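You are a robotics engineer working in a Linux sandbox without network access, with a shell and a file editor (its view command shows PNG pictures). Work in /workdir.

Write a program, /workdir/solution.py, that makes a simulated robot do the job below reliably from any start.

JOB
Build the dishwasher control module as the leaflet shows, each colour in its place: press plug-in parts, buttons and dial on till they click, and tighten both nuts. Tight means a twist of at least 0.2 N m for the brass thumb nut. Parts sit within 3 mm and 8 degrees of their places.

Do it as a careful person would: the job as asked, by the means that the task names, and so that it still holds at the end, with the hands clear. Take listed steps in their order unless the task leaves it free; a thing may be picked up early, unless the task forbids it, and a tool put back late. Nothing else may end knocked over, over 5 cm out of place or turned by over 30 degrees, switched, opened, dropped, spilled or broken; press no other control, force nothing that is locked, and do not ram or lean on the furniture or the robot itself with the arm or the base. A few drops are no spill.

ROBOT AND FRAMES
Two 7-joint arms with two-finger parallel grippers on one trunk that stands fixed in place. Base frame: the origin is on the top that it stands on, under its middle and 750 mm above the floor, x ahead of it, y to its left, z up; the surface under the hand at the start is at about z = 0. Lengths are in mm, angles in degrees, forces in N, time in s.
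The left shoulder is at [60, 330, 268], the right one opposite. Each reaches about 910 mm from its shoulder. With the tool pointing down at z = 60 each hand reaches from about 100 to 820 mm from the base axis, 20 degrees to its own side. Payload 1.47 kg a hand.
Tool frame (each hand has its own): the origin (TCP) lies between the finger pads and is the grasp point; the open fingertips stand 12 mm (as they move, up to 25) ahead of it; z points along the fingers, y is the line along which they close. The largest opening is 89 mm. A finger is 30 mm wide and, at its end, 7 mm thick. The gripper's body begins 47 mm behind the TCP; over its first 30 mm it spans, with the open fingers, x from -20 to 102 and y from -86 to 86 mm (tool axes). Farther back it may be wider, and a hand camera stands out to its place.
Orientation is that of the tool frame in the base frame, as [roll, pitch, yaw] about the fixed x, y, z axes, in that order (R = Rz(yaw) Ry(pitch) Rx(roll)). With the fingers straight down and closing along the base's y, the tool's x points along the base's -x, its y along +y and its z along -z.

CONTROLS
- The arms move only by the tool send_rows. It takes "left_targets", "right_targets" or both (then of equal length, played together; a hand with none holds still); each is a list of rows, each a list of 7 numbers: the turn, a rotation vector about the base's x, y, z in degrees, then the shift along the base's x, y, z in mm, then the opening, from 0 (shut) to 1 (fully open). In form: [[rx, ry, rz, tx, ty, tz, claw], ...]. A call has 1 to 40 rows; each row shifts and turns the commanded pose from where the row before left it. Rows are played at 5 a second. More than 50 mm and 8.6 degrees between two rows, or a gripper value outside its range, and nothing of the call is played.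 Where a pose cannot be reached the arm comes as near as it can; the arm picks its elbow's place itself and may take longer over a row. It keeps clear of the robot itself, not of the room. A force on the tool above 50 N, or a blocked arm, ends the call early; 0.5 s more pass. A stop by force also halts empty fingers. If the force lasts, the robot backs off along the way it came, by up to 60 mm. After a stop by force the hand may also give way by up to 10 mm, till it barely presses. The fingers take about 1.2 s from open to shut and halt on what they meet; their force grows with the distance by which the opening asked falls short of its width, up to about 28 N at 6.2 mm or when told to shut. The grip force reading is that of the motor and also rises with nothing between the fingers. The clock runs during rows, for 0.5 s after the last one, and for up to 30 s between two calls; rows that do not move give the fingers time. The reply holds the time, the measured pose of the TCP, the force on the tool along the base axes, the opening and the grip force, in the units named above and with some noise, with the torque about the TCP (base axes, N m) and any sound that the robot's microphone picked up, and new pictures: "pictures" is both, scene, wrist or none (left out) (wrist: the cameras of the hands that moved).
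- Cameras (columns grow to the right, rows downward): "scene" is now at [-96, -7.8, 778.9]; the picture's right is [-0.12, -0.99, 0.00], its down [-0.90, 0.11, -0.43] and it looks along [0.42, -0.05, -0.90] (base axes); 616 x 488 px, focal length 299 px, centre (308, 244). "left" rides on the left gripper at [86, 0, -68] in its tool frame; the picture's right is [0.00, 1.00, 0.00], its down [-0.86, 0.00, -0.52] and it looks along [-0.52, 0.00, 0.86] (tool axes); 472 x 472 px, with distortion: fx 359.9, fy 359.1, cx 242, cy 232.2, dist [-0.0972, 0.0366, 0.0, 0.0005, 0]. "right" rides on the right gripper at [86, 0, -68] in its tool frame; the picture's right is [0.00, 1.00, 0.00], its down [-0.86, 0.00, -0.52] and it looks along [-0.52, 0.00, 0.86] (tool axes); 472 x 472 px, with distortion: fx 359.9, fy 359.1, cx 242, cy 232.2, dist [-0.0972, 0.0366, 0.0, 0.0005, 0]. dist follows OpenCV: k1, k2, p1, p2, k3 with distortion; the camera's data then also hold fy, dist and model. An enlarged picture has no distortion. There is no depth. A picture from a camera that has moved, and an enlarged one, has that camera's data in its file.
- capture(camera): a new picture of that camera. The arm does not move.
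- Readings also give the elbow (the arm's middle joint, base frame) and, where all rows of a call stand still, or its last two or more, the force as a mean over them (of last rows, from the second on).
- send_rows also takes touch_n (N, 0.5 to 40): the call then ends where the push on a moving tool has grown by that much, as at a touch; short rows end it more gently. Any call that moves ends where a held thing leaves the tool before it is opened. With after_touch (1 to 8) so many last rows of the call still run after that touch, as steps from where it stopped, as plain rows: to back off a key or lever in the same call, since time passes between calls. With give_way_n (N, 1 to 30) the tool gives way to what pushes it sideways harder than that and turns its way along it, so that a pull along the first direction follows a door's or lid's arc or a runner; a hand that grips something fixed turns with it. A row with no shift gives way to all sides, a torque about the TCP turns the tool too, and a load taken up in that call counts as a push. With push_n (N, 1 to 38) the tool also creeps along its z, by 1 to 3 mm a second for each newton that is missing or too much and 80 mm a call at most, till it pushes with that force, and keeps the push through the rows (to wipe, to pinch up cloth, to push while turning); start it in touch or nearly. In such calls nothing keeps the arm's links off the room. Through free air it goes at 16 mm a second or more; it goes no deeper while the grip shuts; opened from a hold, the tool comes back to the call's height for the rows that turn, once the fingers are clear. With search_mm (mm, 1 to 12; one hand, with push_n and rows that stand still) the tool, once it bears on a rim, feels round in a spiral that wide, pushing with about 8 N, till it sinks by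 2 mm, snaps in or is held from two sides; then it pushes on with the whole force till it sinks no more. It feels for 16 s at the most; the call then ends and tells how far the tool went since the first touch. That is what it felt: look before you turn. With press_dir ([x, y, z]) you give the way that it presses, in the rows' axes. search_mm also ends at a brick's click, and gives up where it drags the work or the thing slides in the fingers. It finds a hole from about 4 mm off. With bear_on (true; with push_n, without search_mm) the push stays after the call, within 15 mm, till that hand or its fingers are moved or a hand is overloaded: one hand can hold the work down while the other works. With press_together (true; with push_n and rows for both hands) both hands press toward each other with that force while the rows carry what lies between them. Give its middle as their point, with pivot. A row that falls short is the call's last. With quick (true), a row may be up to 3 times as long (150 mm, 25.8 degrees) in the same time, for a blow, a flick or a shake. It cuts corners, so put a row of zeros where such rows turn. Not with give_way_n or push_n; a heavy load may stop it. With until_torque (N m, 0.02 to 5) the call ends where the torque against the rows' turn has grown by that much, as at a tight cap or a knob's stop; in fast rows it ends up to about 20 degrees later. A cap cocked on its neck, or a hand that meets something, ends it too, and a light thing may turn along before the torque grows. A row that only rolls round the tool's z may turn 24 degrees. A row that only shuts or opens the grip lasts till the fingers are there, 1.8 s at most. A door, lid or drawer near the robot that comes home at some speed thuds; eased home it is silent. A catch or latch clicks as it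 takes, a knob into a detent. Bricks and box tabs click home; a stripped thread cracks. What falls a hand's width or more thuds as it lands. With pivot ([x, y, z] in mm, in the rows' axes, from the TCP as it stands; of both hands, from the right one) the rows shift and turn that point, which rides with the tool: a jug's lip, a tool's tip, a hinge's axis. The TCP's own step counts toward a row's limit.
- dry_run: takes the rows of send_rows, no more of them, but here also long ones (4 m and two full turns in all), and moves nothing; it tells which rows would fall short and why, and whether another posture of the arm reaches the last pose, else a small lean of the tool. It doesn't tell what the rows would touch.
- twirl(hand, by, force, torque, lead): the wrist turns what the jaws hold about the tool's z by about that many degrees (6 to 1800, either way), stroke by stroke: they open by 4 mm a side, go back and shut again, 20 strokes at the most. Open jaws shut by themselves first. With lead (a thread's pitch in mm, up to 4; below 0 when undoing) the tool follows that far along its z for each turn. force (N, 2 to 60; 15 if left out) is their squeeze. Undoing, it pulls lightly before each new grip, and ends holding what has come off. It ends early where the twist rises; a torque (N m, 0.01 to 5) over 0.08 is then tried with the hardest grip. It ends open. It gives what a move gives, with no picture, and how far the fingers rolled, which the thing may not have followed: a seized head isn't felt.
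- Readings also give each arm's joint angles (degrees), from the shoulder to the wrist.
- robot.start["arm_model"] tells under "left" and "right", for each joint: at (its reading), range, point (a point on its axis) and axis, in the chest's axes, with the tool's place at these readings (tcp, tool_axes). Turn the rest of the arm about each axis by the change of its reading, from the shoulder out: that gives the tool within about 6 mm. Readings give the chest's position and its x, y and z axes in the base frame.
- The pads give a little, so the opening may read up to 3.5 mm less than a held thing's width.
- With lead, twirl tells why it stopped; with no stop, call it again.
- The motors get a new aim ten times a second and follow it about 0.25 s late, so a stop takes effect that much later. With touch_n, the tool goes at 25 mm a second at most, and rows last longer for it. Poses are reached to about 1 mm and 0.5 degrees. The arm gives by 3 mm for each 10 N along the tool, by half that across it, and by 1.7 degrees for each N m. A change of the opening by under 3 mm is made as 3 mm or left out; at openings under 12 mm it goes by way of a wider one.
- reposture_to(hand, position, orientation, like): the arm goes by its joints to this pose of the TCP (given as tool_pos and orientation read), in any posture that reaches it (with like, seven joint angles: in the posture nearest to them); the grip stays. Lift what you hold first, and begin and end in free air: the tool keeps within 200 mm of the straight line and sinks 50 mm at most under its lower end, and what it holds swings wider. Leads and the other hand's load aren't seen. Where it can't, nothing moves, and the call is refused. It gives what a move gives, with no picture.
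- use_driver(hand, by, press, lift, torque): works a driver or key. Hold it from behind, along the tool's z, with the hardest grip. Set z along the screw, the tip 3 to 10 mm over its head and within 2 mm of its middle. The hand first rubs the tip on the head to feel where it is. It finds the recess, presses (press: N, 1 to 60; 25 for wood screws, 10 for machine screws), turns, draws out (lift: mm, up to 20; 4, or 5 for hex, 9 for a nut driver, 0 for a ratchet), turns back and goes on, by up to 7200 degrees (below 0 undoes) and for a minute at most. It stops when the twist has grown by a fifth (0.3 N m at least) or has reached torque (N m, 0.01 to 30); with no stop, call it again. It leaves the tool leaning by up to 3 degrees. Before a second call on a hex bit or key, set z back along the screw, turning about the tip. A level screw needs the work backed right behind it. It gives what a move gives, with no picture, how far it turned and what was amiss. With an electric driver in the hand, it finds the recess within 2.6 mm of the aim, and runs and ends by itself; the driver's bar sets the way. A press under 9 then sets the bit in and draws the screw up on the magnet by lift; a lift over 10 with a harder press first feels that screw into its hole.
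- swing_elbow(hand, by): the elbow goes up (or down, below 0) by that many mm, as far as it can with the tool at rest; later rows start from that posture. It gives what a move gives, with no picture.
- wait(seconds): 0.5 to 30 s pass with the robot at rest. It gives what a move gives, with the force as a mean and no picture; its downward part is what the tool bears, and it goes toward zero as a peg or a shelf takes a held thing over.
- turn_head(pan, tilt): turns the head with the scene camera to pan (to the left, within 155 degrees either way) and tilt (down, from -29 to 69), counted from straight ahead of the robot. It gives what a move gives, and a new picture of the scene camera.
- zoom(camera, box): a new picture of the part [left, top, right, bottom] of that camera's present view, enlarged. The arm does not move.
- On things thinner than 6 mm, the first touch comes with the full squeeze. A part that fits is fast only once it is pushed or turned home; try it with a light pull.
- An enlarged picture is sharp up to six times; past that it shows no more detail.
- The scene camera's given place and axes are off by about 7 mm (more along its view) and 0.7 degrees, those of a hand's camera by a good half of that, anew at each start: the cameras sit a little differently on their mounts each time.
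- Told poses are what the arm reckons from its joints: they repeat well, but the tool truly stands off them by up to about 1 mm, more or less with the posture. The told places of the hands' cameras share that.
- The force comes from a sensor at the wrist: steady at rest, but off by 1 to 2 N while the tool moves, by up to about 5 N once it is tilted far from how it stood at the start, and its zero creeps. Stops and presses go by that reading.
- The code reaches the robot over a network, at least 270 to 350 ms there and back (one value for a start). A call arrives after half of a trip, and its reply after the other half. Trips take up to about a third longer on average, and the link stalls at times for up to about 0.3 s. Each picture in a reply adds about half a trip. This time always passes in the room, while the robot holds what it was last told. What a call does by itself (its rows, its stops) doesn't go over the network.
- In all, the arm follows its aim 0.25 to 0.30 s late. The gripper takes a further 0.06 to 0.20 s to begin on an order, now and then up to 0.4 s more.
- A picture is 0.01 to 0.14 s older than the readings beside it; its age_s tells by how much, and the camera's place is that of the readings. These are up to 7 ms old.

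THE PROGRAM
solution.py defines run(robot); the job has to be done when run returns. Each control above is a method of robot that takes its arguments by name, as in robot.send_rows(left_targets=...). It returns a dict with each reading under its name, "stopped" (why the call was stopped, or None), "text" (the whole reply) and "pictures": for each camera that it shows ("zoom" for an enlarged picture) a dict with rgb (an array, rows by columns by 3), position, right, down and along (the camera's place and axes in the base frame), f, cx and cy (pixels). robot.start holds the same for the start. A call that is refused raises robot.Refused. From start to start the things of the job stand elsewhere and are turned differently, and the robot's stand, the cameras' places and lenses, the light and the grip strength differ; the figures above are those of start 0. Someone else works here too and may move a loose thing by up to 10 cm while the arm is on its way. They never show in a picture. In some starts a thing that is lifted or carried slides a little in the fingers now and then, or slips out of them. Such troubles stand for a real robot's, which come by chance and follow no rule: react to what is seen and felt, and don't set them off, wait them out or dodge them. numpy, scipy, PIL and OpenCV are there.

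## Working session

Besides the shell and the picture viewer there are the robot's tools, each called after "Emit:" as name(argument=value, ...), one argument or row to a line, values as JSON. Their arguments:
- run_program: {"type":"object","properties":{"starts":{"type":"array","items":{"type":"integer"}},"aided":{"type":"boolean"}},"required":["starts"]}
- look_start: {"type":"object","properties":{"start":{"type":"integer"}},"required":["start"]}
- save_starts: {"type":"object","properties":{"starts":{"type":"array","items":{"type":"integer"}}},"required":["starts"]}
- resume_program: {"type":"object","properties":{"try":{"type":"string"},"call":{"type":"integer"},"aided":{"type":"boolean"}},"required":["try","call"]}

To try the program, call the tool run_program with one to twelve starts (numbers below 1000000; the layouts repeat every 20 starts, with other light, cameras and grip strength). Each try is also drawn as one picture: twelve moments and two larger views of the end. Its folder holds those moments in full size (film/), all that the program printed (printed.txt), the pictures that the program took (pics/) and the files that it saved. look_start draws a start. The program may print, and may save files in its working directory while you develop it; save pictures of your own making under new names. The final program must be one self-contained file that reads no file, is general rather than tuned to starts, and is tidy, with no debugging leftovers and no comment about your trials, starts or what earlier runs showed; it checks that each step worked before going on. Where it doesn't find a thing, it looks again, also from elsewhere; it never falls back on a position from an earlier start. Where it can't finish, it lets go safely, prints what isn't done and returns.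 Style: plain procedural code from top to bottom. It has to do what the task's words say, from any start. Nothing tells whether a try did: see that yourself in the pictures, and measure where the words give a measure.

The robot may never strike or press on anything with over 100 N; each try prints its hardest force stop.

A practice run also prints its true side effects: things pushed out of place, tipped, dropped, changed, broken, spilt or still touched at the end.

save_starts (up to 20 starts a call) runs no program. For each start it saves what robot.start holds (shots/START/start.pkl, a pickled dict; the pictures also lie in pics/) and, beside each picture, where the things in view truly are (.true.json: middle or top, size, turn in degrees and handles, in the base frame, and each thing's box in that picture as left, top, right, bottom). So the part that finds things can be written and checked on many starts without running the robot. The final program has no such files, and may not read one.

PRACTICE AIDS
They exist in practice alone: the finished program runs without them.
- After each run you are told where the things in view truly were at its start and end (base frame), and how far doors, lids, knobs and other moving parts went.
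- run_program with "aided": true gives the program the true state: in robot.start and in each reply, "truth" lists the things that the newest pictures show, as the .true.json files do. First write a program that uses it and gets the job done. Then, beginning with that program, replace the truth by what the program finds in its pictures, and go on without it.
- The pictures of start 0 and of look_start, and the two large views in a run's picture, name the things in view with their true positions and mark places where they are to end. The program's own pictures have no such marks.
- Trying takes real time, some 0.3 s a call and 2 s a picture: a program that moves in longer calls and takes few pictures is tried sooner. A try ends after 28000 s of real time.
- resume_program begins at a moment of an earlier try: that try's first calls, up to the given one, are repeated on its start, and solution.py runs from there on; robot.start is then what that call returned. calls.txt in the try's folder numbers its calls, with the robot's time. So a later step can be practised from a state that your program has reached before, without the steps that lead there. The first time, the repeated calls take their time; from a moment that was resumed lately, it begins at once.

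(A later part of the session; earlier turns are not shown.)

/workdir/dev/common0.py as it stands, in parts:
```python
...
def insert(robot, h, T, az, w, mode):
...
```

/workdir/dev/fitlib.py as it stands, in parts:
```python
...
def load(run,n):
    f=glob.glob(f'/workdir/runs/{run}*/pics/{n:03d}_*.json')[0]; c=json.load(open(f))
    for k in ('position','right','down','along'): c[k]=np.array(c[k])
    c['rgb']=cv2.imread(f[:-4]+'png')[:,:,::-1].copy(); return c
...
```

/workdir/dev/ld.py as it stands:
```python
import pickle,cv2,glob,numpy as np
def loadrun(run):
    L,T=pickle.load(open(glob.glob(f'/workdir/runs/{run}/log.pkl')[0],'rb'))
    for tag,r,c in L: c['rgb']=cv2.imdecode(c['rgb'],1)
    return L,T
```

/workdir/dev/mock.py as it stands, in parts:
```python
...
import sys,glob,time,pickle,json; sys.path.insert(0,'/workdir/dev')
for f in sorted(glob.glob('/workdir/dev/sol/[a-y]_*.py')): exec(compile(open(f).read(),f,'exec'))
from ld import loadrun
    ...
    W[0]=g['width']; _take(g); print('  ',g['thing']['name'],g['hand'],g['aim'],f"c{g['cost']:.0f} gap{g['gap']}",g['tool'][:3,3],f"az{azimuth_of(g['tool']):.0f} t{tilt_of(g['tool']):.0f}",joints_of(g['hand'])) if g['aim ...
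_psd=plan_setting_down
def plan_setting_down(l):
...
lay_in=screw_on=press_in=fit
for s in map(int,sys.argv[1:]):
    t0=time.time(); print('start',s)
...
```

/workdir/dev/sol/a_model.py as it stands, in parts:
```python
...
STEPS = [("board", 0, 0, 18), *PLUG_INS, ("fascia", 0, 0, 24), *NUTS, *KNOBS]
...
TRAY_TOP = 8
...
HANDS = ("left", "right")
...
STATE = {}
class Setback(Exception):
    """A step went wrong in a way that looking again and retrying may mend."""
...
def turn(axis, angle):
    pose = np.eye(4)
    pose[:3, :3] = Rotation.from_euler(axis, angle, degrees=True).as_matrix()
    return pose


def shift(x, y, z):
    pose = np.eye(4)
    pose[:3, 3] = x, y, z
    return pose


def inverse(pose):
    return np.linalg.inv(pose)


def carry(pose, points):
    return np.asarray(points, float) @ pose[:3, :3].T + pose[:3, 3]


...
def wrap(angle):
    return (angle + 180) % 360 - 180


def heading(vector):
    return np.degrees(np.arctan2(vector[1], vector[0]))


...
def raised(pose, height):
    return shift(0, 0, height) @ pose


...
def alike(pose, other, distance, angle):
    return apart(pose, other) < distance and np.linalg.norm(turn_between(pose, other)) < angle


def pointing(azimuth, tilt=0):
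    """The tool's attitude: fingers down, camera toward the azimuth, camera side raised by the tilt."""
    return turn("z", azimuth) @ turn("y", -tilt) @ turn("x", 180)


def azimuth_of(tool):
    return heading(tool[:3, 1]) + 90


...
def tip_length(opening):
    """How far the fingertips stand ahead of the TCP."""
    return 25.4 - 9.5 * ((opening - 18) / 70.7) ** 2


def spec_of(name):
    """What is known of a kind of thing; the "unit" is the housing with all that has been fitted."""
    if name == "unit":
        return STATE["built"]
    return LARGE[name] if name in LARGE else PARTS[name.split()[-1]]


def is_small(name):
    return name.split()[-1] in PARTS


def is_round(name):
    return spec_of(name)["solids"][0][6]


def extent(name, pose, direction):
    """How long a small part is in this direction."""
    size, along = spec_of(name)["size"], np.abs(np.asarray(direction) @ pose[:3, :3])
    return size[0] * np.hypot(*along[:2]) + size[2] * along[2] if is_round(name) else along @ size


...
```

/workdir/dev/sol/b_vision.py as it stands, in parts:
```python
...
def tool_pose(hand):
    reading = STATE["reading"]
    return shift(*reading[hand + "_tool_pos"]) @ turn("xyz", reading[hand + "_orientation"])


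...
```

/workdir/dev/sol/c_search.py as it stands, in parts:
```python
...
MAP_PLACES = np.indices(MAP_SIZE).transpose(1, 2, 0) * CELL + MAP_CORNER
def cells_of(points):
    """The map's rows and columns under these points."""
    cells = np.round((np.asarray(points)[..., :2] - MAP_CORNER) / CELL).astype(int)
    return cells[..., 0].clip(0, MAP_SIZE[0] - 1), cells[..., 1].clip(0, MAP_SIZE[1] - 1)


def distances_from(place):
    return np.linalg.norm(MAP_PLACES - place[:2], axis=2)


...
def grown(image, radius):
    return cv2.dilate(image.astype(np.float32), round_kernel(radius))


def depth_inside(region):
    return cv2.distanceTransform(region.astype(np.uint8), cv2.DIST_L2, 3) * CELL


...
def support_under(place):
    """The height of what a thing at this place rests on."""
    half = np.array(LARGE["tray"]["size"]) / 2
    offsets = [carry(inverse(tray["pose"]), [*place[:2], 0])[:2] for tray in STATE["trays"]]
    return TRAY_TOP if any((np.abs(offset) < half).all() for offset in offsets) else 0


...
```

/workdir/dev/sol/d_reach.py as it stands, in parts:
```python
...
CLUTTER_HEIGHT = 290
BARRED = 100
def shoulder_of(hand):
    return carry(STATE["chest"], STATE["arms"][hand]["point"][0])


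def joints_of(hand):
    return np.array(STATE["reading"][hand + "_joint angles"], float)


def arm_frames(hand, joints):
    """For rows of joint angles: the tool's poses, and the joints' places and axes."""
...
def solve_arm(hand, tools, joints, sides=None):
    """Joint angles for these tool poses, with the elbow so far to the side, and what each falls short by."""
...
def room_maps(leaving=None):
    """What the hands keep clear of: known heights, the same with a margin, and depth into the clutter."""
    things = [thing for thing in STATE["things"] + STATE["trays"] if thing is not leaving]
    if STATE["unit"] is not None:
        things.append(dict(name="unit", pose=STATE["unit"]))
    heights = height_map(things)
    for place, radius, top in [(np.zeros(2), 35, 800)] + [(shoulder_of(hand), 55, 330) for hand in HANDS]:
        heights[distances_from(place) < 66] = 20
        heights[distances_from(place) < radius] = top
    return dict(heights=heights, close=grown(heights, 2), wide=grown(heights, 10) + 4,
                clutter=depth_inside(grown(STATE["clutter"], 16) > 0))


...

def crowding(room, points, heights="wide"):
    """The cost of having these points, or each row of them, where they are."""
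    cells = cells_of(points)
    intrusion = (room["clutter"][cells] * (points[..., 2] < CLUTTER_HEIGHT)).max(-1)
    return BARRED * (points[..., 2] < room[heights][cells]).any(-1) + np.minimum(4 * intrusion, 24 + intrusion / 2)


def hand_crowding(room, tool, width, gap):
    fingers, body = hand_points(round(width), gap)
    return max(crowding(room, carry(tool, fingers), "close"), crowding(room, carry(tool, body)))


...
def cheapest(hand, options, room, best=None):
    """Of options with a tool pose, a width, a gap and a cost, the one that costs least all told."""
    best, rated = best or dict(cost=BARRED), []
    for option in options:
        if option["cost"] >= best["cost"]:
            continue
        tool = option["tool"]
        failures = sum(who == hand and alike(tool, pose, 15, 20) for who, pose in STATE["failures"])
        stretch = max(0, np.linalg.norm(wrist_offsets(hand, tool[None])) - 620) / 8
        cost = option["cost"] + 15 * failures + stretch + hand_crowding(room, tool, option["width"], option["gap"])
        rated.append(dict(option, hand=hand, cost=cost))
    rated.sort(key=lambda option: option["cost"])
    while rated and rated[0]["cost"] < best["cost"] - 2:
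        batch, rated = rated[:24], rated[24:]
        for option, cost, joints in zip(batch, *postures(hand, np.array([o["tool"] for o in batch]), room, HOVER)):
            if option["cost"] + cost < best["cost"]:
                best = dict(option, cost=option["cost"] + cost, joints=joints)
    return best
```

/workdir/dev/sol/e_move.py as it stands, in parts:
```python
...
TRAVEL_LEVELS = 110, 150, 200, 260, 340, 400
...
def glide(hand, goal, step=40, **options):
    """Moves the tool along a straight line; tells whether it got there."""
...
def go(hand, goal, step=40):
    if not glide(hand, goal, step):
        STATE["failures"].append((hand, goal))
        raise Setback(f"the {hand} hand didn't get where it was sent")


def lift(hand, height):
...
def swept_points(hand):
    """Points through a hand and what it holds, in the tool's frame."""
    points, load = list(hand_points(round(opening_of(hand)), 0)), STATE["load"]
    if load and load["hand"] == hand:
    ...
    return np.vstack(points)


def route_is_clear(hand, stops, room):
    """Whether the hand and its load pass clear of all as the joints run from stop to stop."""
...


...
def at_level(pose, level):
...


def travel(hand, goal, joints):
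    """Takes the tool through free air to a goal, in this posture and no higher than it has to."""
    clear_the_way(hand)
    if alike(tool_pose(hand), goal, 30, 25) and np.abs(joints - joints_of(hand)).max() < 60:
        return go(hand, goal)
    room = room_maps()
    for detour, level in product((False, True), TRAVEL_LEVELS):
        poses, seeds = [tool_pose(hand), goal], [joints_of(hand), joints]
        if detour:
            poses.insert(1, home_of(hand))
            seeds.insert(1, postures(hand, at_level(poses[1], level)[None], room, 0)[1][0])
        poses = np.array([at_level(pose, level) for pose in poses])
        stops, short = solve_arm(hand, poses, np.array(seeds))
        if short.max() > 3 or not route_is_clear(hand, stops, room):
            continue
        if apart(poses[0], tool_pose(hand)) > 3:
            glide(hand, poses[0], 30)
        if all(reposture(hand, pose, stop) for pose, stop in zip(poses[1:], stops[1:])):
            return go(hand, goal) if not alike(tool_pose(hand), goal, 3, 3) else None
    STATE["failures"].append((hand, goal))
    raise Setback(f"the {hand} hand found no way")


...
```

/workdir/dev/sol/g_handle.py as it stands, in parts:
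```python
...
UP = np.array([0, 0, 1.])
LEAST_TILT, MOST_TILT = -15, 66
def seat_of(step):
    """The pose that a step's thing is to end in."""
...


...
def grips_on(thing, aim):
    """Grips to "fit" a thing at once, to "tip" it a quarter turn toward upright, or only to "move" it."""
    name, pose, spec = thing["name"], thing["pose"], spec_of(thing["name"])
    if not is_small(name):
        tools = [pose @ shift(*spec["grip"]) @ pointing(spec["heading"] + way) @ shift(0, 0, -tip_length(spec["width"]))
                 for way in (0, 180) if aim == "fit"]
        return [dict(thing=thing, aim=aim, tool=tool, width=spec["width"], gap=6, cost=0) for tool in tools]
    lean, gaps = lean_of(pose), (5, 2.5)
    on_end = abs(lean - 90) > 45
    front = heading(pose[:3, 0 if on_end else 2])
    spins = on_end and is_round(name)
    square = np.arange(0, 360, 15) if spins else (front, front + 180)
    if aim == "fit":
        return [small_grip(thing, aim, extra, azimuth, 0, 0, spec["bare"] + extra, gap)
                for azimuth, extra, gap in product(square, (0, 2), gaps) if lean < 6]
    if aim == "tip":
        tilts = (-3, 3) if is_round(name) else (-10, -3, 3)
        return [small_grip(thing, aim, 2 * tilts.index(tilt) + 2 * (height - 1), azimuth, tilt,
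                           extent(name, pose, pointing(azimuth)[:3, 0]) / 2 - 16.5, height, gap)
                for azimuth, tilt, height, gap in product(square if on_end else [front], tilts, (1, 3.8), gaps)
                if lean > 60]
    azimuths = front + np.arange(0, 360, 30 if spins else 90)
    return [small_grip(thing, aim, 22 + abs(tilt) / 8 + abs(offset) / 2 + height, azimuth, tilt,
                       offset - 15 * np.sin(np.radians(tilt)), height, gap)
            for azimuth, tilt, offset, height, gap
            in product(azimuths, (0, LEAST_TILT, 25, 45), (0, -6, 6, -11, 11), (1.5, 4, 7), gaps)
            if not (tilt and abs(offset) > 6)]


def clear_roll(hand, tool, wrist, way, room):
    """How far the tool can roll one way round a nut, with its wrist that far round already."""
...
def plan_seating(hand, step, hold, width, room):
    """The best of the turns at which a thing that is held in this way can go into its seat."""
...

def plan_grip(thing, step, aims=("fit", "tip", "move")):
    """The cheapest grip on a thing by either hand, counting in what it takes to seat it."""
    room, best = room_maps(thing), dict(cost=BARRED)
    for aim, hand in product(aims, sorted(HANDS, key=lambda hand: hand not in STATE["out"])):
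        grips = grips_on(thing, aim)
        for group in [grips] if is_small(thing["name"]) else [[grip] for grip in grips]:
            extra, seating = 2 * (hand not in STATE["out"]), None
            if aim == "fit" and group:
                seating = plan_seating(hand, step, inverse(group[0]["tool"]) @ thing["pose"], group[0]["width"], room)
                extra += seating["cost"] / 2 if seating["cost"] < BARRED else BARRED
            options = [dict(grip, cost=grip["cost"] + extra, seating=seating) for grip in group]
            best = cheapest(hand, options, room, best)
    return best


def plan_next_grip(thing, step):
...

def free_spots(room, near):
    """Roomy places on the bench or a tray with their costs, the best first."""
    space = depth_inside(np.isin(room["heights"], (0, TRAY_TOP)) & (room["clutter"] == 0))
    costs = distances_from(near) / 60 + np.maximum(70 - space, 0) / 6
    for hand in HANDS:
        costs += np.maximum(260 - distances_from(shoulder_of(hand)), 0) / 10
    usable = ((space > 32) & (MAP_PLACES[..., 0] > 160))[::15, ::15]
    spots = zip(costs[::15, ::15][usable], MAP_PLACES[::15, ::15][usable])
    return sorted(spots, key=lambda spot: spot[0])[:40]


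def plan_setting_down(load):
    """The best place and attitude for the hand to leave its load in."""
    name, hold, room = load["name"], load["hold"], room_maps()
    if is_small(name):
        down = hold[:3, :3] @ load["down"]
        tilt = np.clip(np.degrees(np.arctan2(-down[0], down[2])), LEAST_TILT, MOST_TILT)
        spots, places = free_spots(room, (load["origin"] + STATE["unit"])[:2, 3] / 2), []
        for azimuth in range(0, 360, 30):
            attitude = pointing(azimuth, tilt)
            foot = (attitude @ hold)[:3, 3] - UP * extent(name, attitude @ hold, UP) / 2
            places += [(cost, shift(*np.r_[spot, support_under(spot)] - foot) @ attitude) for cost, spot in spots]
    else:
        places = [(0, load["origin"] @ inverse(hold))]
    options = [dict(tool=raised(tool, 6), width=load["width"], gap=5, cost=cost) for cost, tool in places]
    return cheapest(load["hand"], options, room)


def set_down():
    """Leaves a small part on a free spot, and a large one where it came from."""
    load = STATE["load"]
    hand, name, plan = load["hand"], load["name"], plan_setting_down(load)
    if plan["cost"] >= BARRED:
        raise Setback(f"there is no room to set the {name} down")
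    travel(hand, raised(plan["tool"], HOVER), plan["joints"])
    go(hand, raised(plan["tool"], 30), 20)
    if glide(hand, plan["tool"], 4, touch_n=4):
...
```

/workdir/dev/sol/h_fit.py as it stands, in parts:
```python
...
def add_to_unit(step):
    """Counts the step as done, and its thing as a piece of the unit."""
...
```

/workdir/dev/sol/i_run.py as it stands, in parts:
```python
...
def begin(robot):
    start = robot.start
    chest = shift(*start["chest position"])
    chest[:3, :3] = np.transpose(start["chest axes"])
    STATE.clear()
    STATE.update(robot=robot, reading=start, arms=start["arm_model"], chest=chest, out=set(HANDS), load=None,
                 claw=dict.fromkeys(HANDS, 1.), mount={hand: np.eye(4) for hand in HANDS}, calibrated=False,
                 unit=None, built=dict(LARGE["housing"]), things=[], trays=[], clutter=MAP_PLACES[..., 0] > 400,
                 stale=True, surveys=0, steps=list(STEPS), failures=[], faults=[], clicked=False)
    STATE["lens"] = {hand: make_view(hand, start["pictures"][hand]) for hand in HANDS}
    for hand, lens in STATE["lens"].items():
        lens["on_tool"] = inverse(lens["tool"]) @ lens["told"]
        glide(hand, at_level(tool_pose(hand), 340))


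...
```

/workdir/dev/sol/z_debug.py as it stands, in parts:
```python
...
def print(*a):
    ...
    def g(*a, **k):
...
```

View /workdir/dev/s1.png

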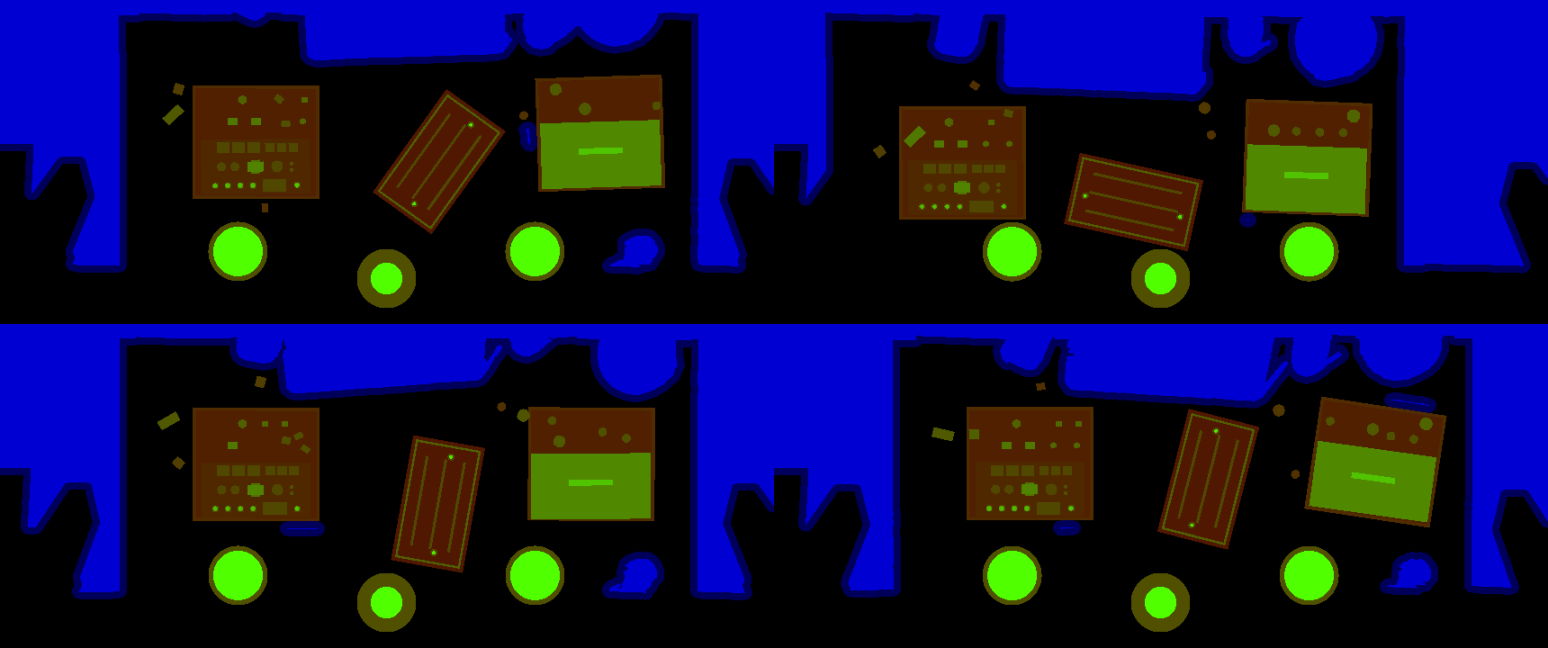

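```bash
cd /workdir && python3 - <<'E'
def sub(f,a,b):
    s=open('dev/sol/'+f).read(); assert a in s,(f,a); open('dev/sol/'+f,'w').write(s.replace(a,b))
sub('d_reach.py','''        failures = sum(who == hand and alike(tool, pose, 15, 20) for who, pose in STATE["failures"])
''','''        failures = sum(who == hand and alike(raised(tool, (pose - tool)[2, 3]), pose, 15, 20)
                       for who, pose in STATE["failures"])
''')
sub('d_reach.py','''clutter=depth_inside(grown(STATE["clutter"], 16) > 0))''','''clutter=depth_inside(grown(depth_inside(STATE["clutter"]) > 10, 26) > 0))''')
sub('e_move.py','''        poses = np.array([at_level(pose, level) for pose in poses])
        stops, short = solve_arm(hand, poses, np.array(seeds))
        if short.max() > 3 or not route_is_clear(hand, stops, room):
            continue
''','''        stops, short = solve_arm(hand, np.array([at_level(pose, level) for pose in poses]), np.array(seeds))
        if short.max() > 50 or not route_is_clear(hand, stops, room):
            continue
        poses = [at_level(pose, level) if miss < 2 else reached
                 for pose, miss, reached in zip(poses, short, arm_frames(hand, stops)[0])]
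''')
E
python3 dev/mock.py 0 1 2 3 4 2>&1 | cut -c1-150 | uniq | grep -v "down c[0-9] " | head -70
```

```text
start 0
missing ['red cap', 'green cap', 'dial']
   relay left tip c0 gap5 [431. 459.  29.] az-16 t-10 [-16.   1.  -1. 135.  -7.  53. -28.]
   fuse left tip c0 gap5 [344. 233.  35.] az91 t-3 [ 17. -25.   0. 160.   4.  44. 105.]
   blue plug right move c26 gap5 [160. 270.  30.] az1 t-15 [76. 36. -0. 85. 16. 64. 67.]
   blue plug right tip c0 gap5 [248.  70.  29.] az180 t-10 [  73.    2.   -5.  136.  -15.   39. -101.]
   yellow plug left tip c6 gap5 [407. 248.  39.] az49 t-10 [  9.  -9.   0. 144.  11.  50.  50.]
   nut right [ 341. -188.   78.] [168, 48] [  27.  -13.   -0.  159.   -0.   34. -101.]
   nut right [166. -62.  78.] [168, 60] [ 68. -19.  -0. 164.  -0.  35. -91.]
{'rows': 237, 'repost': 49, 'z300': 11, 'z200': 4, 'z100': 21, 'z150': 7, 'z250': 5, 'z400': 1} 0 21
start 1
   relay left move c24 gap5 [356. 473.  27.] az46 t0 [-26. -16.  -0. 155.  -0.  41.  20.]
   relay left tip c0 gap5 [322. 286.  37.] az-11 t-10 [ 10. -23.  -0. 157.  -0.  56.  -1.]
   relay left tip c0 gap5 [285.  61.  29.] az240 t-10 [ 55.  -9.  -0. 147. -13.  47. -56.]
   blue plug left tip c2 gap5 [357. 268.  35.] az-29 t-3 [ 12. -21.  -0. 156.  -1.  47. -16.]
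   nut right [156. -75.  78.] [168, 132] [ 69. -23.   0. 167.   0.  36. -22.]
   nut right [ 363. -139.   78.] [132, 0] [  97.  -13.  -67.  150.  -20.   36. -155.]
   green cap right fit c37 gap5 [ 409. -299.   28.] az105 t0 [   5.  -12.    0.  151.    0.   41. -100.]
{'rows': 285, 'repost': 51, 'z300': 20, 'z250': 14, 'z100': 12, 'z400': 1, 'z150': 3, 'z200': 1} 0 24
start 2
   relay left move c24 gap5 [397. 359.  35.] az42 t0 [ -5. -16.   0. 153.   0.  43.  37.]
   relay left tip c0 gap5 [352. 291.  37.] az115 t-10 [  2. -29.   1. 164.  14.  41. 107.]
   relay left tip c0 gap5 [310.  70.  29.] az180 t-10 [  50.  -14.   -1.  154.  -14.   34. -120.]
   fuse left tip c3 gap2.5 [368. 181.  35.] az71 t-3 [ 24. -15.   1. 152.   5.  43.  92.]
   white plug left fit c19 gap5 [397. 182.  41.] az-90 t0 [ 24. -10.   0. 146.   0.  44. -66.]
   blue plug left tip c0 gap5 [478. 323.  29.] az73 t-10 [ -5.   3.   2. 134.  13.  48.  61.]
   nut right [ 356. -160.   78.] [132, 0] [  30.   -8.    0.  154.   -0.   34. -155.]
   nut right move c25 gap5 [ 423. -430.   38.] az145 t-15 [ -11.  -16.   -4.  157.  -15.   25. -147.]
   nut right move c24 gap5 [ 350. -440.   35.] az90 t0 [ -21.  -22.    0.  158.   -0.   44. -111.]
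   nut right move c24 gap5 [ 320. -440.   35.] az90 t0 [ -23.  -28.    0.  163.   -0.   46. -113.]
   nut right move c24 gap5 [ 320. -440.   35.] az90 t0 [ -23.  -28.    0.  163.   -0.   46. -113.]
   nut right move c24 gap5 [ 320. -440.   35.] az90 t0 [ -23.  -28.    0.  163.   -0.   46. -113.]
   nut right move c24 gap5 [ 320. -440.   35.] az90 t0 [ -23.  -28.    0.  163.   -0.   46. -113.]
   nut right move c24 gap5 [ 320. -440.   35.] az90 t0 [ -23.  -28.    0.  163.   -0.   46. -113.]
   nut right move c24 gap5 [ 320. -440.   35.] az90 t0 [ -23.  -28.    0.  163.   -0.   46. -113.]
   nut right move c24 gap5 [ 320. -440.   35.] az90 t0 [ -23.  -28.    0.  163.   -0.   46. -113.]
   nut right move c24 gap5 [ 320. -440.   35.] az90 t0 [ -23.  -28.    0.  163.   -0.   46. -113.]
   nut right move c24 gap5 [ 320. -440.   35.] az90 t0 [ -23.  -28.    0.  163.   -0.   46. -113.]
   nut right move c24 gap5 [ 320. -440.   35.] az90 t0 [ -23.  -28.    0.  163.   -0.   46. -113.]
   nut right move c24 gap5 [ 320. -440.   35.] az90 t0 [ -23.  -28.    0.  163.   -0.   46. -113.]
   nut right move c24 gap5 [ 320. -440.   35.] az90 t0 [ -23.  -28.    0.  163.   -0.   46. -113.]
   nut right move c24 gap5 [ 320. -440.   35.] az90 t0 [ -23.  -28.    0.  163.   -0.   46. -113.]
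   nut right move c24 gap5 [ 320. -440.   35.] az90 t0 [ -23.  -28.    0.  163.   -0.   46. -113.]
   nut right move c24 gap5 [ 320. -440.   35.] az90 t0 [ -23.  -28.    0.  163.   -0.   46. -113.]
   nut right move c24 gap5 [ 320. -440.   35.] az90 t0 [ -23.  -28.    0.  163.   -0.   46. -113.]
   nut right move c24 gap5 [ 320. -440.   35.] az90 t0 [ -23.  -28.    0.  163.   -0.   46. -113.]
   nut right move c24 gap5 [ 320. -440.   35.] az90 t0 [ -23.  -28.    0.  163.   -0.   46. -113.]
   nut right move c24 gap5 [ 320. -440.   35.] az90 t0 [ -23.  -28.    0.  163.   -0.   46. -113.]
   nut right move c24 gap5 [ 320. -440.   35.] az90 t0 [ -23.  -28.    0.  163.   -0.   46. -113.]
   nut right move c24 gap5 [ 320. -440.   35.] az90 t0 [ -23.  -28.    0.  163.   -0.   46. -113.]
   nut right move c24 gap5 [ 320. -440.   35.] az90 t0 [ -23.  -28.    0.  163.   -0.   46. -113.]
   nut right move c24 gap5 [ 320. -440.   35.] az90 t0 [ -23.  -28.    0.  163.   -0.   46. -113.]
   nut right move c24 gap5 [ 320. -440.   35.] az90 t0 [ -23.  -28.    0.  163.   -0.   46. -113.]
   nut right move c24 gap5 [ 320. -440.   35.] az90 t0 [ -23.  -28.    0.  163.   -0.   46. -113.]
{'rows': 566, 'repost': 46, 'z300': 15, 'z200': 2, 'z100': 20, 'z250': 7, 'z400': 2} 6 79
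start 3
missing ['dial']
   relay left tip c4 gap5 [315. 467.  27.] az74 t3 [-27. -27.  -0. 164.  -3.  41.  50.]
   relay left tip c30 gap5 [467. 304.  29.] az173 t-10 [  78.  -24.  -77.  146.  -41.   36. -154.]
   fuse left tip c0 gap5 [337. 244.  35.] az-62 t-3 [ 19. -24.  -0. 159.  -3.  47. -42.]
   fuse left move c27 gap5 [368. 203.  35.] az118 t0 [ 22. -17.   0. 153.   0.  43. 140.]
   fuse left move c24 gap5 [380.  70.  27.] az90 t0 [ 39.  -1.  -0. 139.  -0.  42. 129.]
   fuse left move c24 gap5 [380.  10.  27.] az90 t0 [ 45.   6.  -0. 130.   0.  44. 135.]
   fuse left move c24 gap5 [380. -20.  27.] az90 t0 [ 48.  10.  -0. 125.   0.  45. 138.]
   fuse left move c24 gap5 [380. -50.  27.] az90 t0 [ 50.  14.  -0. 120.   0.  46. 140.]
   fuse left move c24 gap5 [380. -50.  27.] az90 t0 [ 50.  14.  -0. 120.   0.  46. 140.]
   fuse left move c24 gap5 [380. -50.  27.] az90 t0 [ 50.  14.  -0. 120.   0.  46. 140.]
   fuse left move c24 gap5 [380. -50.  27.] az90 t0 [ 50.  14.  -0. 120.   0.  46. 140.]
   fuse left move c24 gap5 [380. -50.  27.] az90 t0 [ 50.  14.  -0. 120.   0.  46. 140.]
   fuse left move c24 gap5 [380. -50.  27.] az90 t0 [ 50.  14.  -0. 120.   0.  46. 140.]
```

```bash
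cd /workdir && python3 dev/mock.py 5 6 7 8 9 2>&1 | cut -c1-150 | uniq | grep -v "down c[0-9] \|tip c[0-5] " | head -70
```

```text
start 5
missing ['dial']
   relay left move c24 gap5 [354. 284.  35.] az2 t0 [  9. -25.  -0. 160.   0.  45.  11.]
   nut right [ 380. -183.   78.] [120, 12] [  99.  -24.  -78.  150.  -37.   42. -144.]
   nut right [ 166. -150.   78.] [168, 12] [  59.  -43.   -0.  179.    0.   44. -142.]
{'rows': 287, 'repost': 53, 'z300': 16, 'z200': 2, 'z100': 19, 'z150': 6, 'z250': 9, 'z400': 1} 0 29
start 6
Setback: the left hand found no way
{'rows': 2} 19 30
start 7
missing ['dial']
   relay left move c50 gap2.5 [482. 282.  30.] az166 t-15 [-57. -13.  66. 148.  31.  25. 149.]
   fuse left tip c6 gap5 [336. 173.  38.] az238 t-3 [ 31. -20.  -0. 156.  -4.  44. -88.]
   yellow plug left fit c8 gap5 [397. 226.  41.] az90 t0 [ 17. -13.  -0. 149.  -0.  44. 107.]
   nut right [ 323. -143.   78.] [168, 36] [  35.  -12.    0.  158.    0.   34. -121.]
   nut right move c32 gap5 [ 416. -294.   28.] az92 t0 [  6. -11.   0. 149.   0.  41. -86.]
   nut right [ 111. -105.   78.] [168, 0] [ 77. -35.  -0. 175.  -0.  40. -33.]
{'rows': 276, 'repost': 55, 'z300': 12, 'z200': 2, 'z100': 28, 'z150': 8, 'z250': 5} 0 27
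start 8
   blue plug left tip c38 gap5 [478. 278.  29.] az101 t-10 [  2.  -0.   2. 139.  15.  40.  93.]
   nut right move c28 gap5 [ 423. -271.   30.] az246 t-15 [  4. -13.   1. 153.  24.  34.  99.]
   nut right [172. -69.  78.] [168, 144] [ 67. -20.   0. 165.   0.  35. -14.]
   nut right [ 381. -123.   78.] [12, 72] [-56. -38.  89. 142.  51.  52. 145.]
{'rows': 256, 'repost': 48, 'z300': 14, 'z200': 1, 'z100': 17, 'z250': 10, 'z150': 5, 'z400': 1} 0 25
start 9
   board right fit c9 gap6 [200. 341.  43.] az-0 t-0 [78. 51. -0. 58.  0. 71. 78.]
   nut right fit c23 gap5 [ 375. -201.   28.] az-60 t0 [ 22. -14.  -0. 153.  -0.  42.  82.]
   nut right [163.  19.  78.] [168, 144] [ 73.  -4.   0. 150.   0.  34. -10.]
   nut right [ 220. -189.   78.] [168, 132] [ 41. -41.  -0. 178.  -0.  43. -22.]
   dial right move c26 gap5 [ 382. -505.   37.] az63 t0 [-29. -10.   0. 147.   0.  43. -92.]
   dial right move c24 gap5 [ 320. -350.   35.] az90 t0 [ -4. -34.   0. 166.   0.  48. -94.]
   dial right move c24 gap5 [ 320. -350.   35.] az90 t0 [ -4. -34.   0. 166.   0.  48. -94.]
   dial right move c24 gap5 [ 320. -350.   35.] az90 t0 [ -4. -34.   0. 166.   0.  48. -94.]
   dial right move c24 gap5 [ 320. -350.   35.] az90 t0 [ -4. -34.   0. 166.   0.  48. -94.]
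   dial right move c24 gap5 [ 320. -350.   35.] az90 t0 [ -4. -34.   0. 166.   0.  48. -94.]
   dial right move c24 gap5 [ 320. -350.   35.] az90 t0 [ -4. -34.   0. 166.   0.  48. -94.]
   dial right move c24 gap5 [ 320. -350.   35.] az90 t0 [ -4. -34.   0. 166.   0.  48. -94.]
   dial right move c24 gap5 [ 320. -350.   35.] az90 t0 [ -4. -34.   0. 166.   0.  48. -94.]
   dial right move c24 gap5 [ 320. -350.   35.] az90 t0 [ -4. -34.   0. 166.   0.  48. -94.]
   dial right move c24 gap5 [ 320. -350.   35.] az90 t0 [ -4. -34.   0. 166.   0.  48. -94.]
   dial right move c24 gap5 [ 320. -350.   35.] az90 t0 [ -4. -34.   0. 166.   0.  48. -94.]
   dial right move c24 gap5 [ 320. -350.   35.] az90 t0 [ -4. -34.   0. 166.   0.  48. -94.]
   dial right move c24 gap5 [ 320. -350.   35.] az90 t0 [ -4. -34.   0. 166.   0.  48. -94.]
   dial right move c24 gap5 [ 320. -350.   35.] az90 t0 [ -4. -34.   0. 166.   0.  48. -94.]
   dial right move c24 gap5 [ 320. -350.   35.] az90 t0 [ -4. -34.   0. 166.   0.  48. -94.]
   dial right move c24 gap5 [ 320. -350.   35.] az90 t0 [ -4. -34.   0. 166.   0.  48. -94.]
   dial right move c24 gap5 [ 320. -350.   35.] az90 t0 [ -4. -34.   0. 166.   0.  48. -94.]
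   dial right move c24 gap5 [ 320. -350.   35.] az90 t0 [ -4. -34.   0. 166.   0.  48. -94.]
   dial right move c24 gap5 [ 320. -350.   35.] az90 t0 [ -4. -34.   0. 166.   0.  48. -94.]
   dial right move c24 gap5 [ 320. -350.   35.] az90 t0 [ -4. -34.   0. 166.   0.  48. -94.]
   dial right move c24 gap5 [ 320. -350.   35.] az90 t0 [ -4. -34.   0. 166.   0.  48. -94.]
{'rows': 577, 'repost': 53, 'z300': 11, 'z200': 3, 'z100': 11, 'z250': 20, 'z400': 6, 'z150': 2} 1 80
```

```bash
cd /workdir && cat > /tmp/dbg.py <<'E'
import sys
src=open('/workdir/dev/mock.py').read()
src=src.replace("    k=0\n","""    for step in STEPS:
        name=step[0]; out=[]
        if is_small(name):
            hold=shift(0,0,25-spec_of(name)['size'][2]/2+spec_of(name)['bare'])@turn('x',180); room=room_maps()
            for h in HANDS:
                p=plan_seating(h,step,hold,spec_of(name)['size'][1],room); out.append((round(p['cost']),p.get('joints')))
            if min(o[0] for o in out)>9 or out[int(step[3]>40)][0]>14: print(step,seat_of(step)[:2,3],out)
        add_to_unit(step)
    continue
""")
exec(src)
E
python3 /tmp/dbg.py 0 1 2 3 4 5 6 7 8 9 | grep -v missing | sed 's/array//g' | cut -c1-170
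```

```text
start 0
start 1
start 2
('nut', 108, 10, 50) [ 141. -176.] [(5, ([ 81.,  12.,  -0., 113.,   0.,  55., 145.])), (100, None)]
start 3
start 4
start 5
start 6
start 7
start 8
start 9
('dial', 92, -42, 50.5) [ 166. -188.] [(2, ([ 78.,  15.,   0., 109.,  -0.,  56., 139.])), (100, None)]
```

```bash
cd /workdir && cat > dev/ed.py <<'E'
def sub(f,a,b):
    import glob
    f=glob.glob('/workdir/dev/sol/'+f+'_*')[0]
    s=open(f).read(); assert s.count(a)==1,(f,s.count(a),a); open(f,'w').write(s.replace(a,b))
def redef(f,name,new):
    import glob,re
    f=glob.glob('/workdir/dev/sol/'+f+'_*')[0]
    s=open(f).read(); m=re.search(r'^def '+name+r'\(.*?(?=\n\n\n|\n?\Z)',s,re.S|re.M); assert m,name
    open(f,'w').write(s[:m.start()]+new.strip('\n')+s[m.end():])
E
python3 - <<'E'
import sys; sys.path.insert(0,'/workdir/dev')
from ed import *
redef('g','plan_seating','''
def wrist_angle(hand, tool):
    """About how far the last joint is from its middle in this pose."""
    return wrap(heading(tool[:3, 3] - shoulder_of(hand)) - azimuth_of(tool))


def plan_seating(hand, step, hold, width, room):
    """The best of the turns at which a thing that is held in this way can go into its seat."""
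    name, options = step[0], []
    for angle in (range(0, 360, 15) if is_round(name) else (0, 180) if is_small(name) else (0,)):
        tool, cost = seat_of(step) @ turn("z", angle) @ inverse(hold), 0
        if name == "nut":
            wrist = wrist_angle(hand, tool)
            cost = (168 - clear_roll(hand, tool, wrist, 1, room)) / 6 + BARRED * (abs(wrist) > 152)
        options.append(dict(tool=tool, angle=angle, width=width, gap=3, cost=cost))
    return cheapest(hand, options, room)


def seating_handicaps(step):
    """For each hand, how much worse than the other it is placed to seat a small part."""
    _, depth, height = spec_of(step[0])["size"]
    hold = shift(0, 0, tip_length(depth) + spec_of(step[0])["bare"] - height / 2) @ turn("x", 180)
    room = room_maps()
    costs = {hand: plan_seating(hand, step, hold, depth, room)["cost"] for hand in HANDS}
    return {hand: max(0, cost - min(costs.values()) - 6) for hand, cost in costs.items()}
''')
redef('g','plan_grip','''
def plan_grip(thing, step, aims=("fit", "tip", "move")):
    """The cheapest grip on a thing by either hand, counting in what it takes to seat it."""
    room, best = room_maps(thing), dict(cost=BARRED)
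    for aim, hand in product(aims, sorted(HANDS, key=lambda hand: hand not in STATE["out"])):
        grips = grips_on(thing, aim)
        for grip in grips:
            grip["cost"] += 2 * (hand not in STATE["out"]) + STATE["handicaps"][hand] * (aim == "fit")
            if not is_small(step[0]):
                hold = inverse(grip["tool"]) @ thing["pose"]
                grip["seating"] = plan_seating(hand, step, hold, grip["width"], room)
                grip["cost"] += grip["seating"]["cost"]
        best = cheapest(hand, grips, room, best)
    return best
''')
redef('g','free_spots','''
def free_spots(room, near, hands):
    """Roomy places on the bench or a tray that these hands reach, with their costs, the best first."""
    space = depth_inside(np.isin(room["heights"], (0, TRAY_TOP)) & (room["clutter"] == 0))
    costs = distances_from(near) / 60 + np.maximum(70 - space, 0) / 6
    for hand in hands:
        costs += np.maximum(np.abs(distances_from(shoulder_of(hand)) - 460) - 200, 0) / 8
    usable = ((space > 32) & (MAP_PLACES[..., 0] > 160))[::15, ::15]
    spots = zip(costs[::15, ::15][usable], MAP_PLACES[::15, ::15][usable])
    return sorted(spots, key=lambda spot: spot[0])[:40]
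''')
redef('g','plan_setting_down','''
def plan_setting_down(load):
    """The best place and attitude for the hand to leave its load in, with a view to the next grip."""
    hand, name, hold, room = load["hand"], load["name"], load["hold"], room_maps()
    if not is_small(name):
        places = [(0, load["origin"] @ inverse(hold))]
    else:
        next_hand = min(HANDS, key=lambda other: STATE["handicaps"][other] + 10 * (other != hand))
        down = hold[:3, :3] @ load["down"]
        tilt = np.clip(np.degrees(np.arctan2(-down[0], down[2])), LEAST_TILT, MOST_TILT)
        spots, places = free_spots(room, (load["origin"] + STATE["unit"])[:2, 3] / 2, {hand, next_hand}), []
        for azimuth in range(0, 360, 30):
            attitude = pointing(azimuth, tilt)
            pose = attitude @ hold
            foot = pose[:3, 3] - UP * extent(name, pose, UP) / 2
            tipping = pointing(heading(pose[:3, 2]), -6)
            for cost, spot in spots:
                place = np.r_[spot, support_under(spot)]
                if abs(pose[2, 2]) < .7:
                    tool = shift(*place + 30 * UP) @ tipping
                    cost += hand_crowding(room, tool, 20, 5) + max(0, abs(wrist_angle(next_hand, tool)) - 130) / 4
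                places.append((cost, shift(*place - foot) @ attitude))
    options = [dict(tool=raised(tool, 6), width=load["width"], gap=5, cost=cost) for cost, tool in places]
    return cheapest(hand, options, room)
''')
sub('i','''    if not is_small(name):
        grip = plan_next_grip''','''    STATE["handicaps"] = seating_handicaps(step) if is_small(name) else dict.fromkeys(HANDS, 0)
    if not is_small(name):
        grip = plan_next_grip''')
E
cat > /tmp/dbg.py <<'E'
import sys
src=open('/workdir/dev/mock.py').read()
src=src.replace("for s in map(int,sys.argv[1:]):","""_tr=travel
def travel(h,g,j):
    try: _tr(h,g,j)
    except Setback:
        print(h,STATE['steps'][0],tool_pose(h)[:3,3],azimuth_of(tool_pose(h)),joints_of(h),'->',g[:3,3],azimuth_of(g),j,STATE['load'] and STATE['load']['name'])
        room=room_maps()
        for level in TRAVEL_LEVELS:
            poses=np.array([at_level(p,level) for p in (tool_pose(h),g)]); stops,short=solve_arm(h,poses,np.array([joints_of(h),j]))
            J=np.linspace(*stops,16); tools=arm_frames(h,J)[0]; print(level,short,np.array([crowding(room, carry(raised(tool, -20), swept_points(h))) for tool in tools]))
        raise SystemExit
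for s in map(int,sys.argv[1:]):""")
exec(src)
E
python3 /tmp/dbg.py 6 | tail -8;  python3 dev/mock.py 2 3 8 9 2>&1 | cut -c1-150 | uniq | grep -v "down c[0-9] \|tip c[0-5] " | head -50
```

```text
start 6
left ('board', 0, 0, 18) [510. 339. 340.] 180.09999999999997 [ -88.   34.  110.  103.  -32.   90. -155.] -> [230. 660. 340.] 59.999999999999986 [-63. -21.  -0. 119.  -0.  82.  -3.] None
110 [0. 0.] [ 0. 28. 28.  8. 15.  0.  0.  0. 37. 55. 68. 76. 63. 39. 50.  0.]
150 [0. 0.] [ 0. 28. 28.  8. 15.  0.  0.  0. 37. 55. 68. 76. 63. 39. 50.  0.]
200 [0. 0.] [ 0. 28. 28.  8. 15.  0.  0.  0. 37. 55. 68. 76. 63. 39. 50.  0.]
260 [0. 0.] [ 0. 28. 28.  8. 15.  0.  0.  0. 37. 55. 68. 76. 63. 39. 50.  0.]
340 [0. 0.] [ 0. 28. 28.  8. 15.  0.  0.  0. 37. 55. 68. 76. 63. 39. 50.  0.]
400 [0. 0.] [ 0.  0.  0.  0.  8.  0.  0.  0. 34. 47. 56.  0.  0.  0.  0.  0.]
start 2
   relay left move c24 gap5 [397. 359.  35.] az42 t0 [ -5. -16.   0. 153.   0.  43.  37.]
   white plug left fit c19 gap5 [397. 182.  41.] az-90 t0 [ 24. -10.   0. 146.   0.  44. -66.]
   nut right [ 356. -160.   78.] [108, 12] [  30.   -8.    0.  154.   -0.   34. -140.]
   nut right move c25 gap5 [ 423. -430.   38.] az145 t-15 [ -11.  -16.   -4.  157.  -15.   25. -147.]
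   nut left [ 141. -176.   78.] [156, 12] [ 81.  20.  -0. 118.   0.  42. 145.]
   green cap right fit c37 gap5 [ 427. -283.   28.] az270 t0 [  7.  -8.   0. 147.  -0.  41.  97.]
{'rows': 310, 'repost': 59, 'z300': 26, 'z200': 3, 'z100': 15, 'z250': 11, 'z400': 2, 'z150': 2} 0 37
start 3
missing ['dial']
   relay left tip c30 gap5 [467. 304.  29.] az173 t-10 [  78.  -24.  -77.  146.  -41.   36. -154.]
   fuse left move c27 gap5 [368. 203.  35.] az118 t0 [ 22. -17.   0. 153.   0.  43. 140.]
   blue plug right move c25 gap5 [145. 269.  30.] az-56 t-15 [ 78.  26.   1. 105.  16.  39. 124.]
   nut right move c28 gap5 [ 419. -231.   30.] az179 t-15 [  17.  -15.   -1.  159.  -12.   23. -152.]
   nut right [234.  22.  78.] [168, 12] [  64.    1.   -0.  144.    0.   35. -143.]
   nut right [ 222. -194.   78.] [168, 0] [  40.  -42.    0.  178.    0.   43. -149.]
   red cap right move c28 gap5 [ 449. -437.   30.] az197 t-15 [-19.  -8.   2. 151.  20.  26. 129.]
{'rows': 331, 'repost': 62, 'z300': 12, 'z200': 2, 'z100': 33, 'z250': 8, 'z400': 3, 'z150': 4} 0 35
start 8
   blue plug left tip c38 gap5 [478. 278.  29.] az101 t-10 [  2.  -0.   2. 139.  15.  40.  93.]
   nut right move c28 gap5 [ 423. -271.   30.] az246 t-15 [  4. -13.   1. 153.  24.  34.  99.]
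   nut right [172. -69.  78.] [168, 144] [ 67. -20.   0. 165.   0.  35. -14.]
   nut right [ 381. -123.   78.] [108, 12] [  33.   -1.    0.  146.   -0.   35. -148.]
{'rows': 256, 'repost': 48, 'z300': 14, 'z200': 1, 'z100': 17, 'z250': 10, 'z150': 5, 'z400': 1} 0 28
start 9
   board right fit c10 gap6 [200. 341.  43.] az-0 t-0 [78. 51. -0. 58.  0. 71. 78.]
   nut right fit c23 gap5 [ 375. -201.   28.] az-60 t0 [ 22. -14.  -0. 153.  -0.  42.  82.]
   nut right [163.  19.  78.] [168, 144] [ 73.  -4.   0. 150.   0.  34. -10.]
   nut right [ 220. -189.   78.] [168, 132] [ 41. -41.  -0. 178.  -0.  43. -22.]
   dial right move c26 gap5 [ 382. -505.   37.] az63 t0 [-29. -10.   0. 147.   0.  43. -92.]
{'rows': 317, 'repost': 56, 'z300': 14, 'z200': 3, 'z100': 10, 'z250': 20, 'z400': 6, 'z150': 3} 0 31
```

```bash
cd /workdir && python3 - <<'E'
import sys; sys.path.insert(0,'/workdir/dev')
from ed import *
redef('d','crowding','''
def crowding(room, points, heights="wide"):
    """The cost of having these points, or each row of them, where they are."""
    cells = cells_of(points)
    intrusion = (room["clutter"][cells] * (points[..., 2] < CLUTTER_HEIGHT)).max(-1)
    intrusion = np.maximum(intrusion - 10 * (heights == "close"), 0)
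    return BARRED * (points[..., 2] < room[heights][cells]).any(-1) + np.minimum(intrusion ** 2 / 8, 50 + intrusion / 4)
''')
sub('e','''    STATE["failures"].append((hand, goal))
    raise Setback(f"the {hand} hand found no way")
''','''    STATE["failures"].append((hand, goal))
    draw_back(hand)
    raise Setback(f"the {hand} hand found no way")
''')
sub('e','''def travel(hand, goal, joints):''','''def draw_back(hand):
    """Raises a hand above all that stands on the bench, and takes it back from the far side."""
    glide(hand, at_level(tool_pose(hand), 340))
    if tool_pose(hand)[0, 3] > 330:
        glide(hand, shift(320 - tool_pose(hand)[0, 3], 0, 0) @ tool_pose(hand))


def travel(hand, goal, joints):''')
sub('i','''        glide(hand, at_level(tool_pose(hand), 340))
''','''        draw_back(hand)
''')
E
(python3 dev/mock.py 1 2 4 6 2>&1 | cut -c1-150 | uniq | grep -v "down c[0-9] \|tip c[0-5] " | head -40) & (python3 dev/mock.py 7 8 9 3 2>&1 | cut -c1-150 | uniq | grep -v "down c[0-9] \|tip c[0-5] " | head -40 > /tmp/o2); wait; cat /tmp/o2
```

```text
start 1
   relay left move c24 gap5 [356. 473.  27.] az46 t0 [-26. -16.  -0. 155.  -0.  41.  20.]
   nut right [156. -75.  78.] [168, 132] [ 69. -23.   0. 167.   0.  36. -22.]
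   nut right [ 363. -139.   78.] [108, 12] [  32.   -5.   -0.  151.    0.   34. -140.]
   green cap right move c30 gap5 [ 403. -305.   30.] az227 t-15 [ 28. -23. -31. 161.  -1.  28. 132.]
{'rows': 295, 'repost': 53, 'z300': 18, 'z200': 1, 'z100': 15, 'z250': 15, 'z400': 1, 'z150': 3} 0 33
start 2
   relay left move c24 gap5 [397. 359.  35.] az42 t0 [ -5. -16.   0. 153.   0.  43.  37.]
   nut right [ 356. -160.   78.] [120, 12] [  30.   -8.    0.  154.   -0.   34. -140.]
   nut right move c25 gap5 [ 423. -430.   38.] az145 t-15 [ -11.  -16.   -4.  157.  -15.   25. -147.]
   nut left [ 141. -176.   78.] [156, 12] [ 81.  20.  -0. 118.   0.  42. 145.]
   green cap right move c31 gap5 [ 421. -289.   30.] az225 t-15 [ -0. -16.   4. 157.  23.  29. 119.]
{'rows': 320, 'repost': 61, 'z300': 25, 'z200': 4, 'z100': 17, 'z250': 9, 'z400': 2, 'z150': 4} 0 39
start 4
Setback: the board can't be reached
Setback: the right hand found no way
{'rows': 46} 18 36
start 6
Setback: the left hand found no way
{'rows': 49} 19 40
start 7
missing ['dial']
   relay left move c34 gap2.5 [487. 281.  30.] az166 t-15 [-62. -12.  70. 147.  31.  25. 149.]
   fuse left tip c6 gap5 [336. 173.  38.] az238 t-3 [ 31. -20.  -0. 156.  -4.  44. -88.]
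   nut right [ 323. -143.   78.] [168, 132] [ 35. -12.   0. 158.   0.  34. -16.]
   nut right move c31 gap5 [ 416. -302.   31.] az-88 t-15 [ -3. -10.   0. 148.  22.  45.  70.]
   nut right [ 111. -105.   78.] [168, 12] [ 77. -35.  -0. 175.  -0.  40. -18.]
{'rows': 283, 'repost': 55, 'z300': 12, 'z200': 2, 'z100': 27, 'z150': 6, 'z250': 8} 0 34
start 8
   blue plug left move c37 gap5 [471. 264.  30.] az191 t-15 [   9.   -7.    1.  150.  -13.   23. -147.]
   nut right move c26 gap5 [ 426. -265.   30.] az246 t-15 [  5. -12.   0. 153.  24.  34. 100.]
   nut right [172. -69.  78.] [168, 144] [ 67. -20.   0. 165.   0.  35. -14.]
   nut right [ 381. -123.   78.] [108, 12] [  33.   -1.    0.  146.   -0.   35. -148.]
{'rows': 267, 'repost': 50, 'z300': 13, 'z200': 1, 'z100': 20, 'z250': 10, 'z400': 2, 'z150': 4} 0 31
start 9
   board right fit c10 gap6 [200. 341.  43.] az-0 t-0 [78. 51. -0. 58.  0. 71. 78.]
   nut right [163.  19.  78.] [168, 144] [ 73.  -4.   0. 150.   0.  34. -10.]
   nut right [ 220. -189.   78.] [168, 132] [ 41. -41.  -0. 178.  -0.  43. -22.]
   dial right move c24 gap5 [ 382. -505.   35.] az183 t0 [-29. -10.   0. 147.   0.  43. 148.]
{'rows': 313, 'repost': 56, 'z300': 13, 'z200': 2, 'z100': 13, 'z250': 20, 'z400': 6, 'z150': 2} 0 34
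start 3
missing ['dial']
   relay left tip c9 gap5 [467. 304.  29.] az173 t-10 [  78.  -24.  -77.  146.  -41.   36. -154.]
   fuse left move c27 gap5 [368. 203.  35.] az118 t0 [ 22. -17.   0. 153.   0.  43. 140.]
   blue plug right move c25 gap5 [145. 269.  30.] az-56 t-15 [ 78.  26.   1. 105.  16.  39. 124.]
   nut right move c28 gap5 [ 419. -231.   30.] az179 t-15 [  17.  -15.   -1.  159.  -12.   23. -152.]
   nut right [234.  22.  78.] [168, 12] [  64.    1.   -0.  144.    0.   35. -143.]
   nut right [ 222. -194.   78.] [168, 0] [  40.  -42.    0.  178.    0.   43. -149.]
   red cap right move c29 gap5 [ 457. -435.   27.] az17 t0 [-15.  -1.   0. 139.   0.  42. -32.]
{'rows': 334, 'repost': 61, 'z300': 11, 'z200': 2, 'z100': 32, 'z250': 9, 'z400': 3, 'z150': 4} 0 38
```

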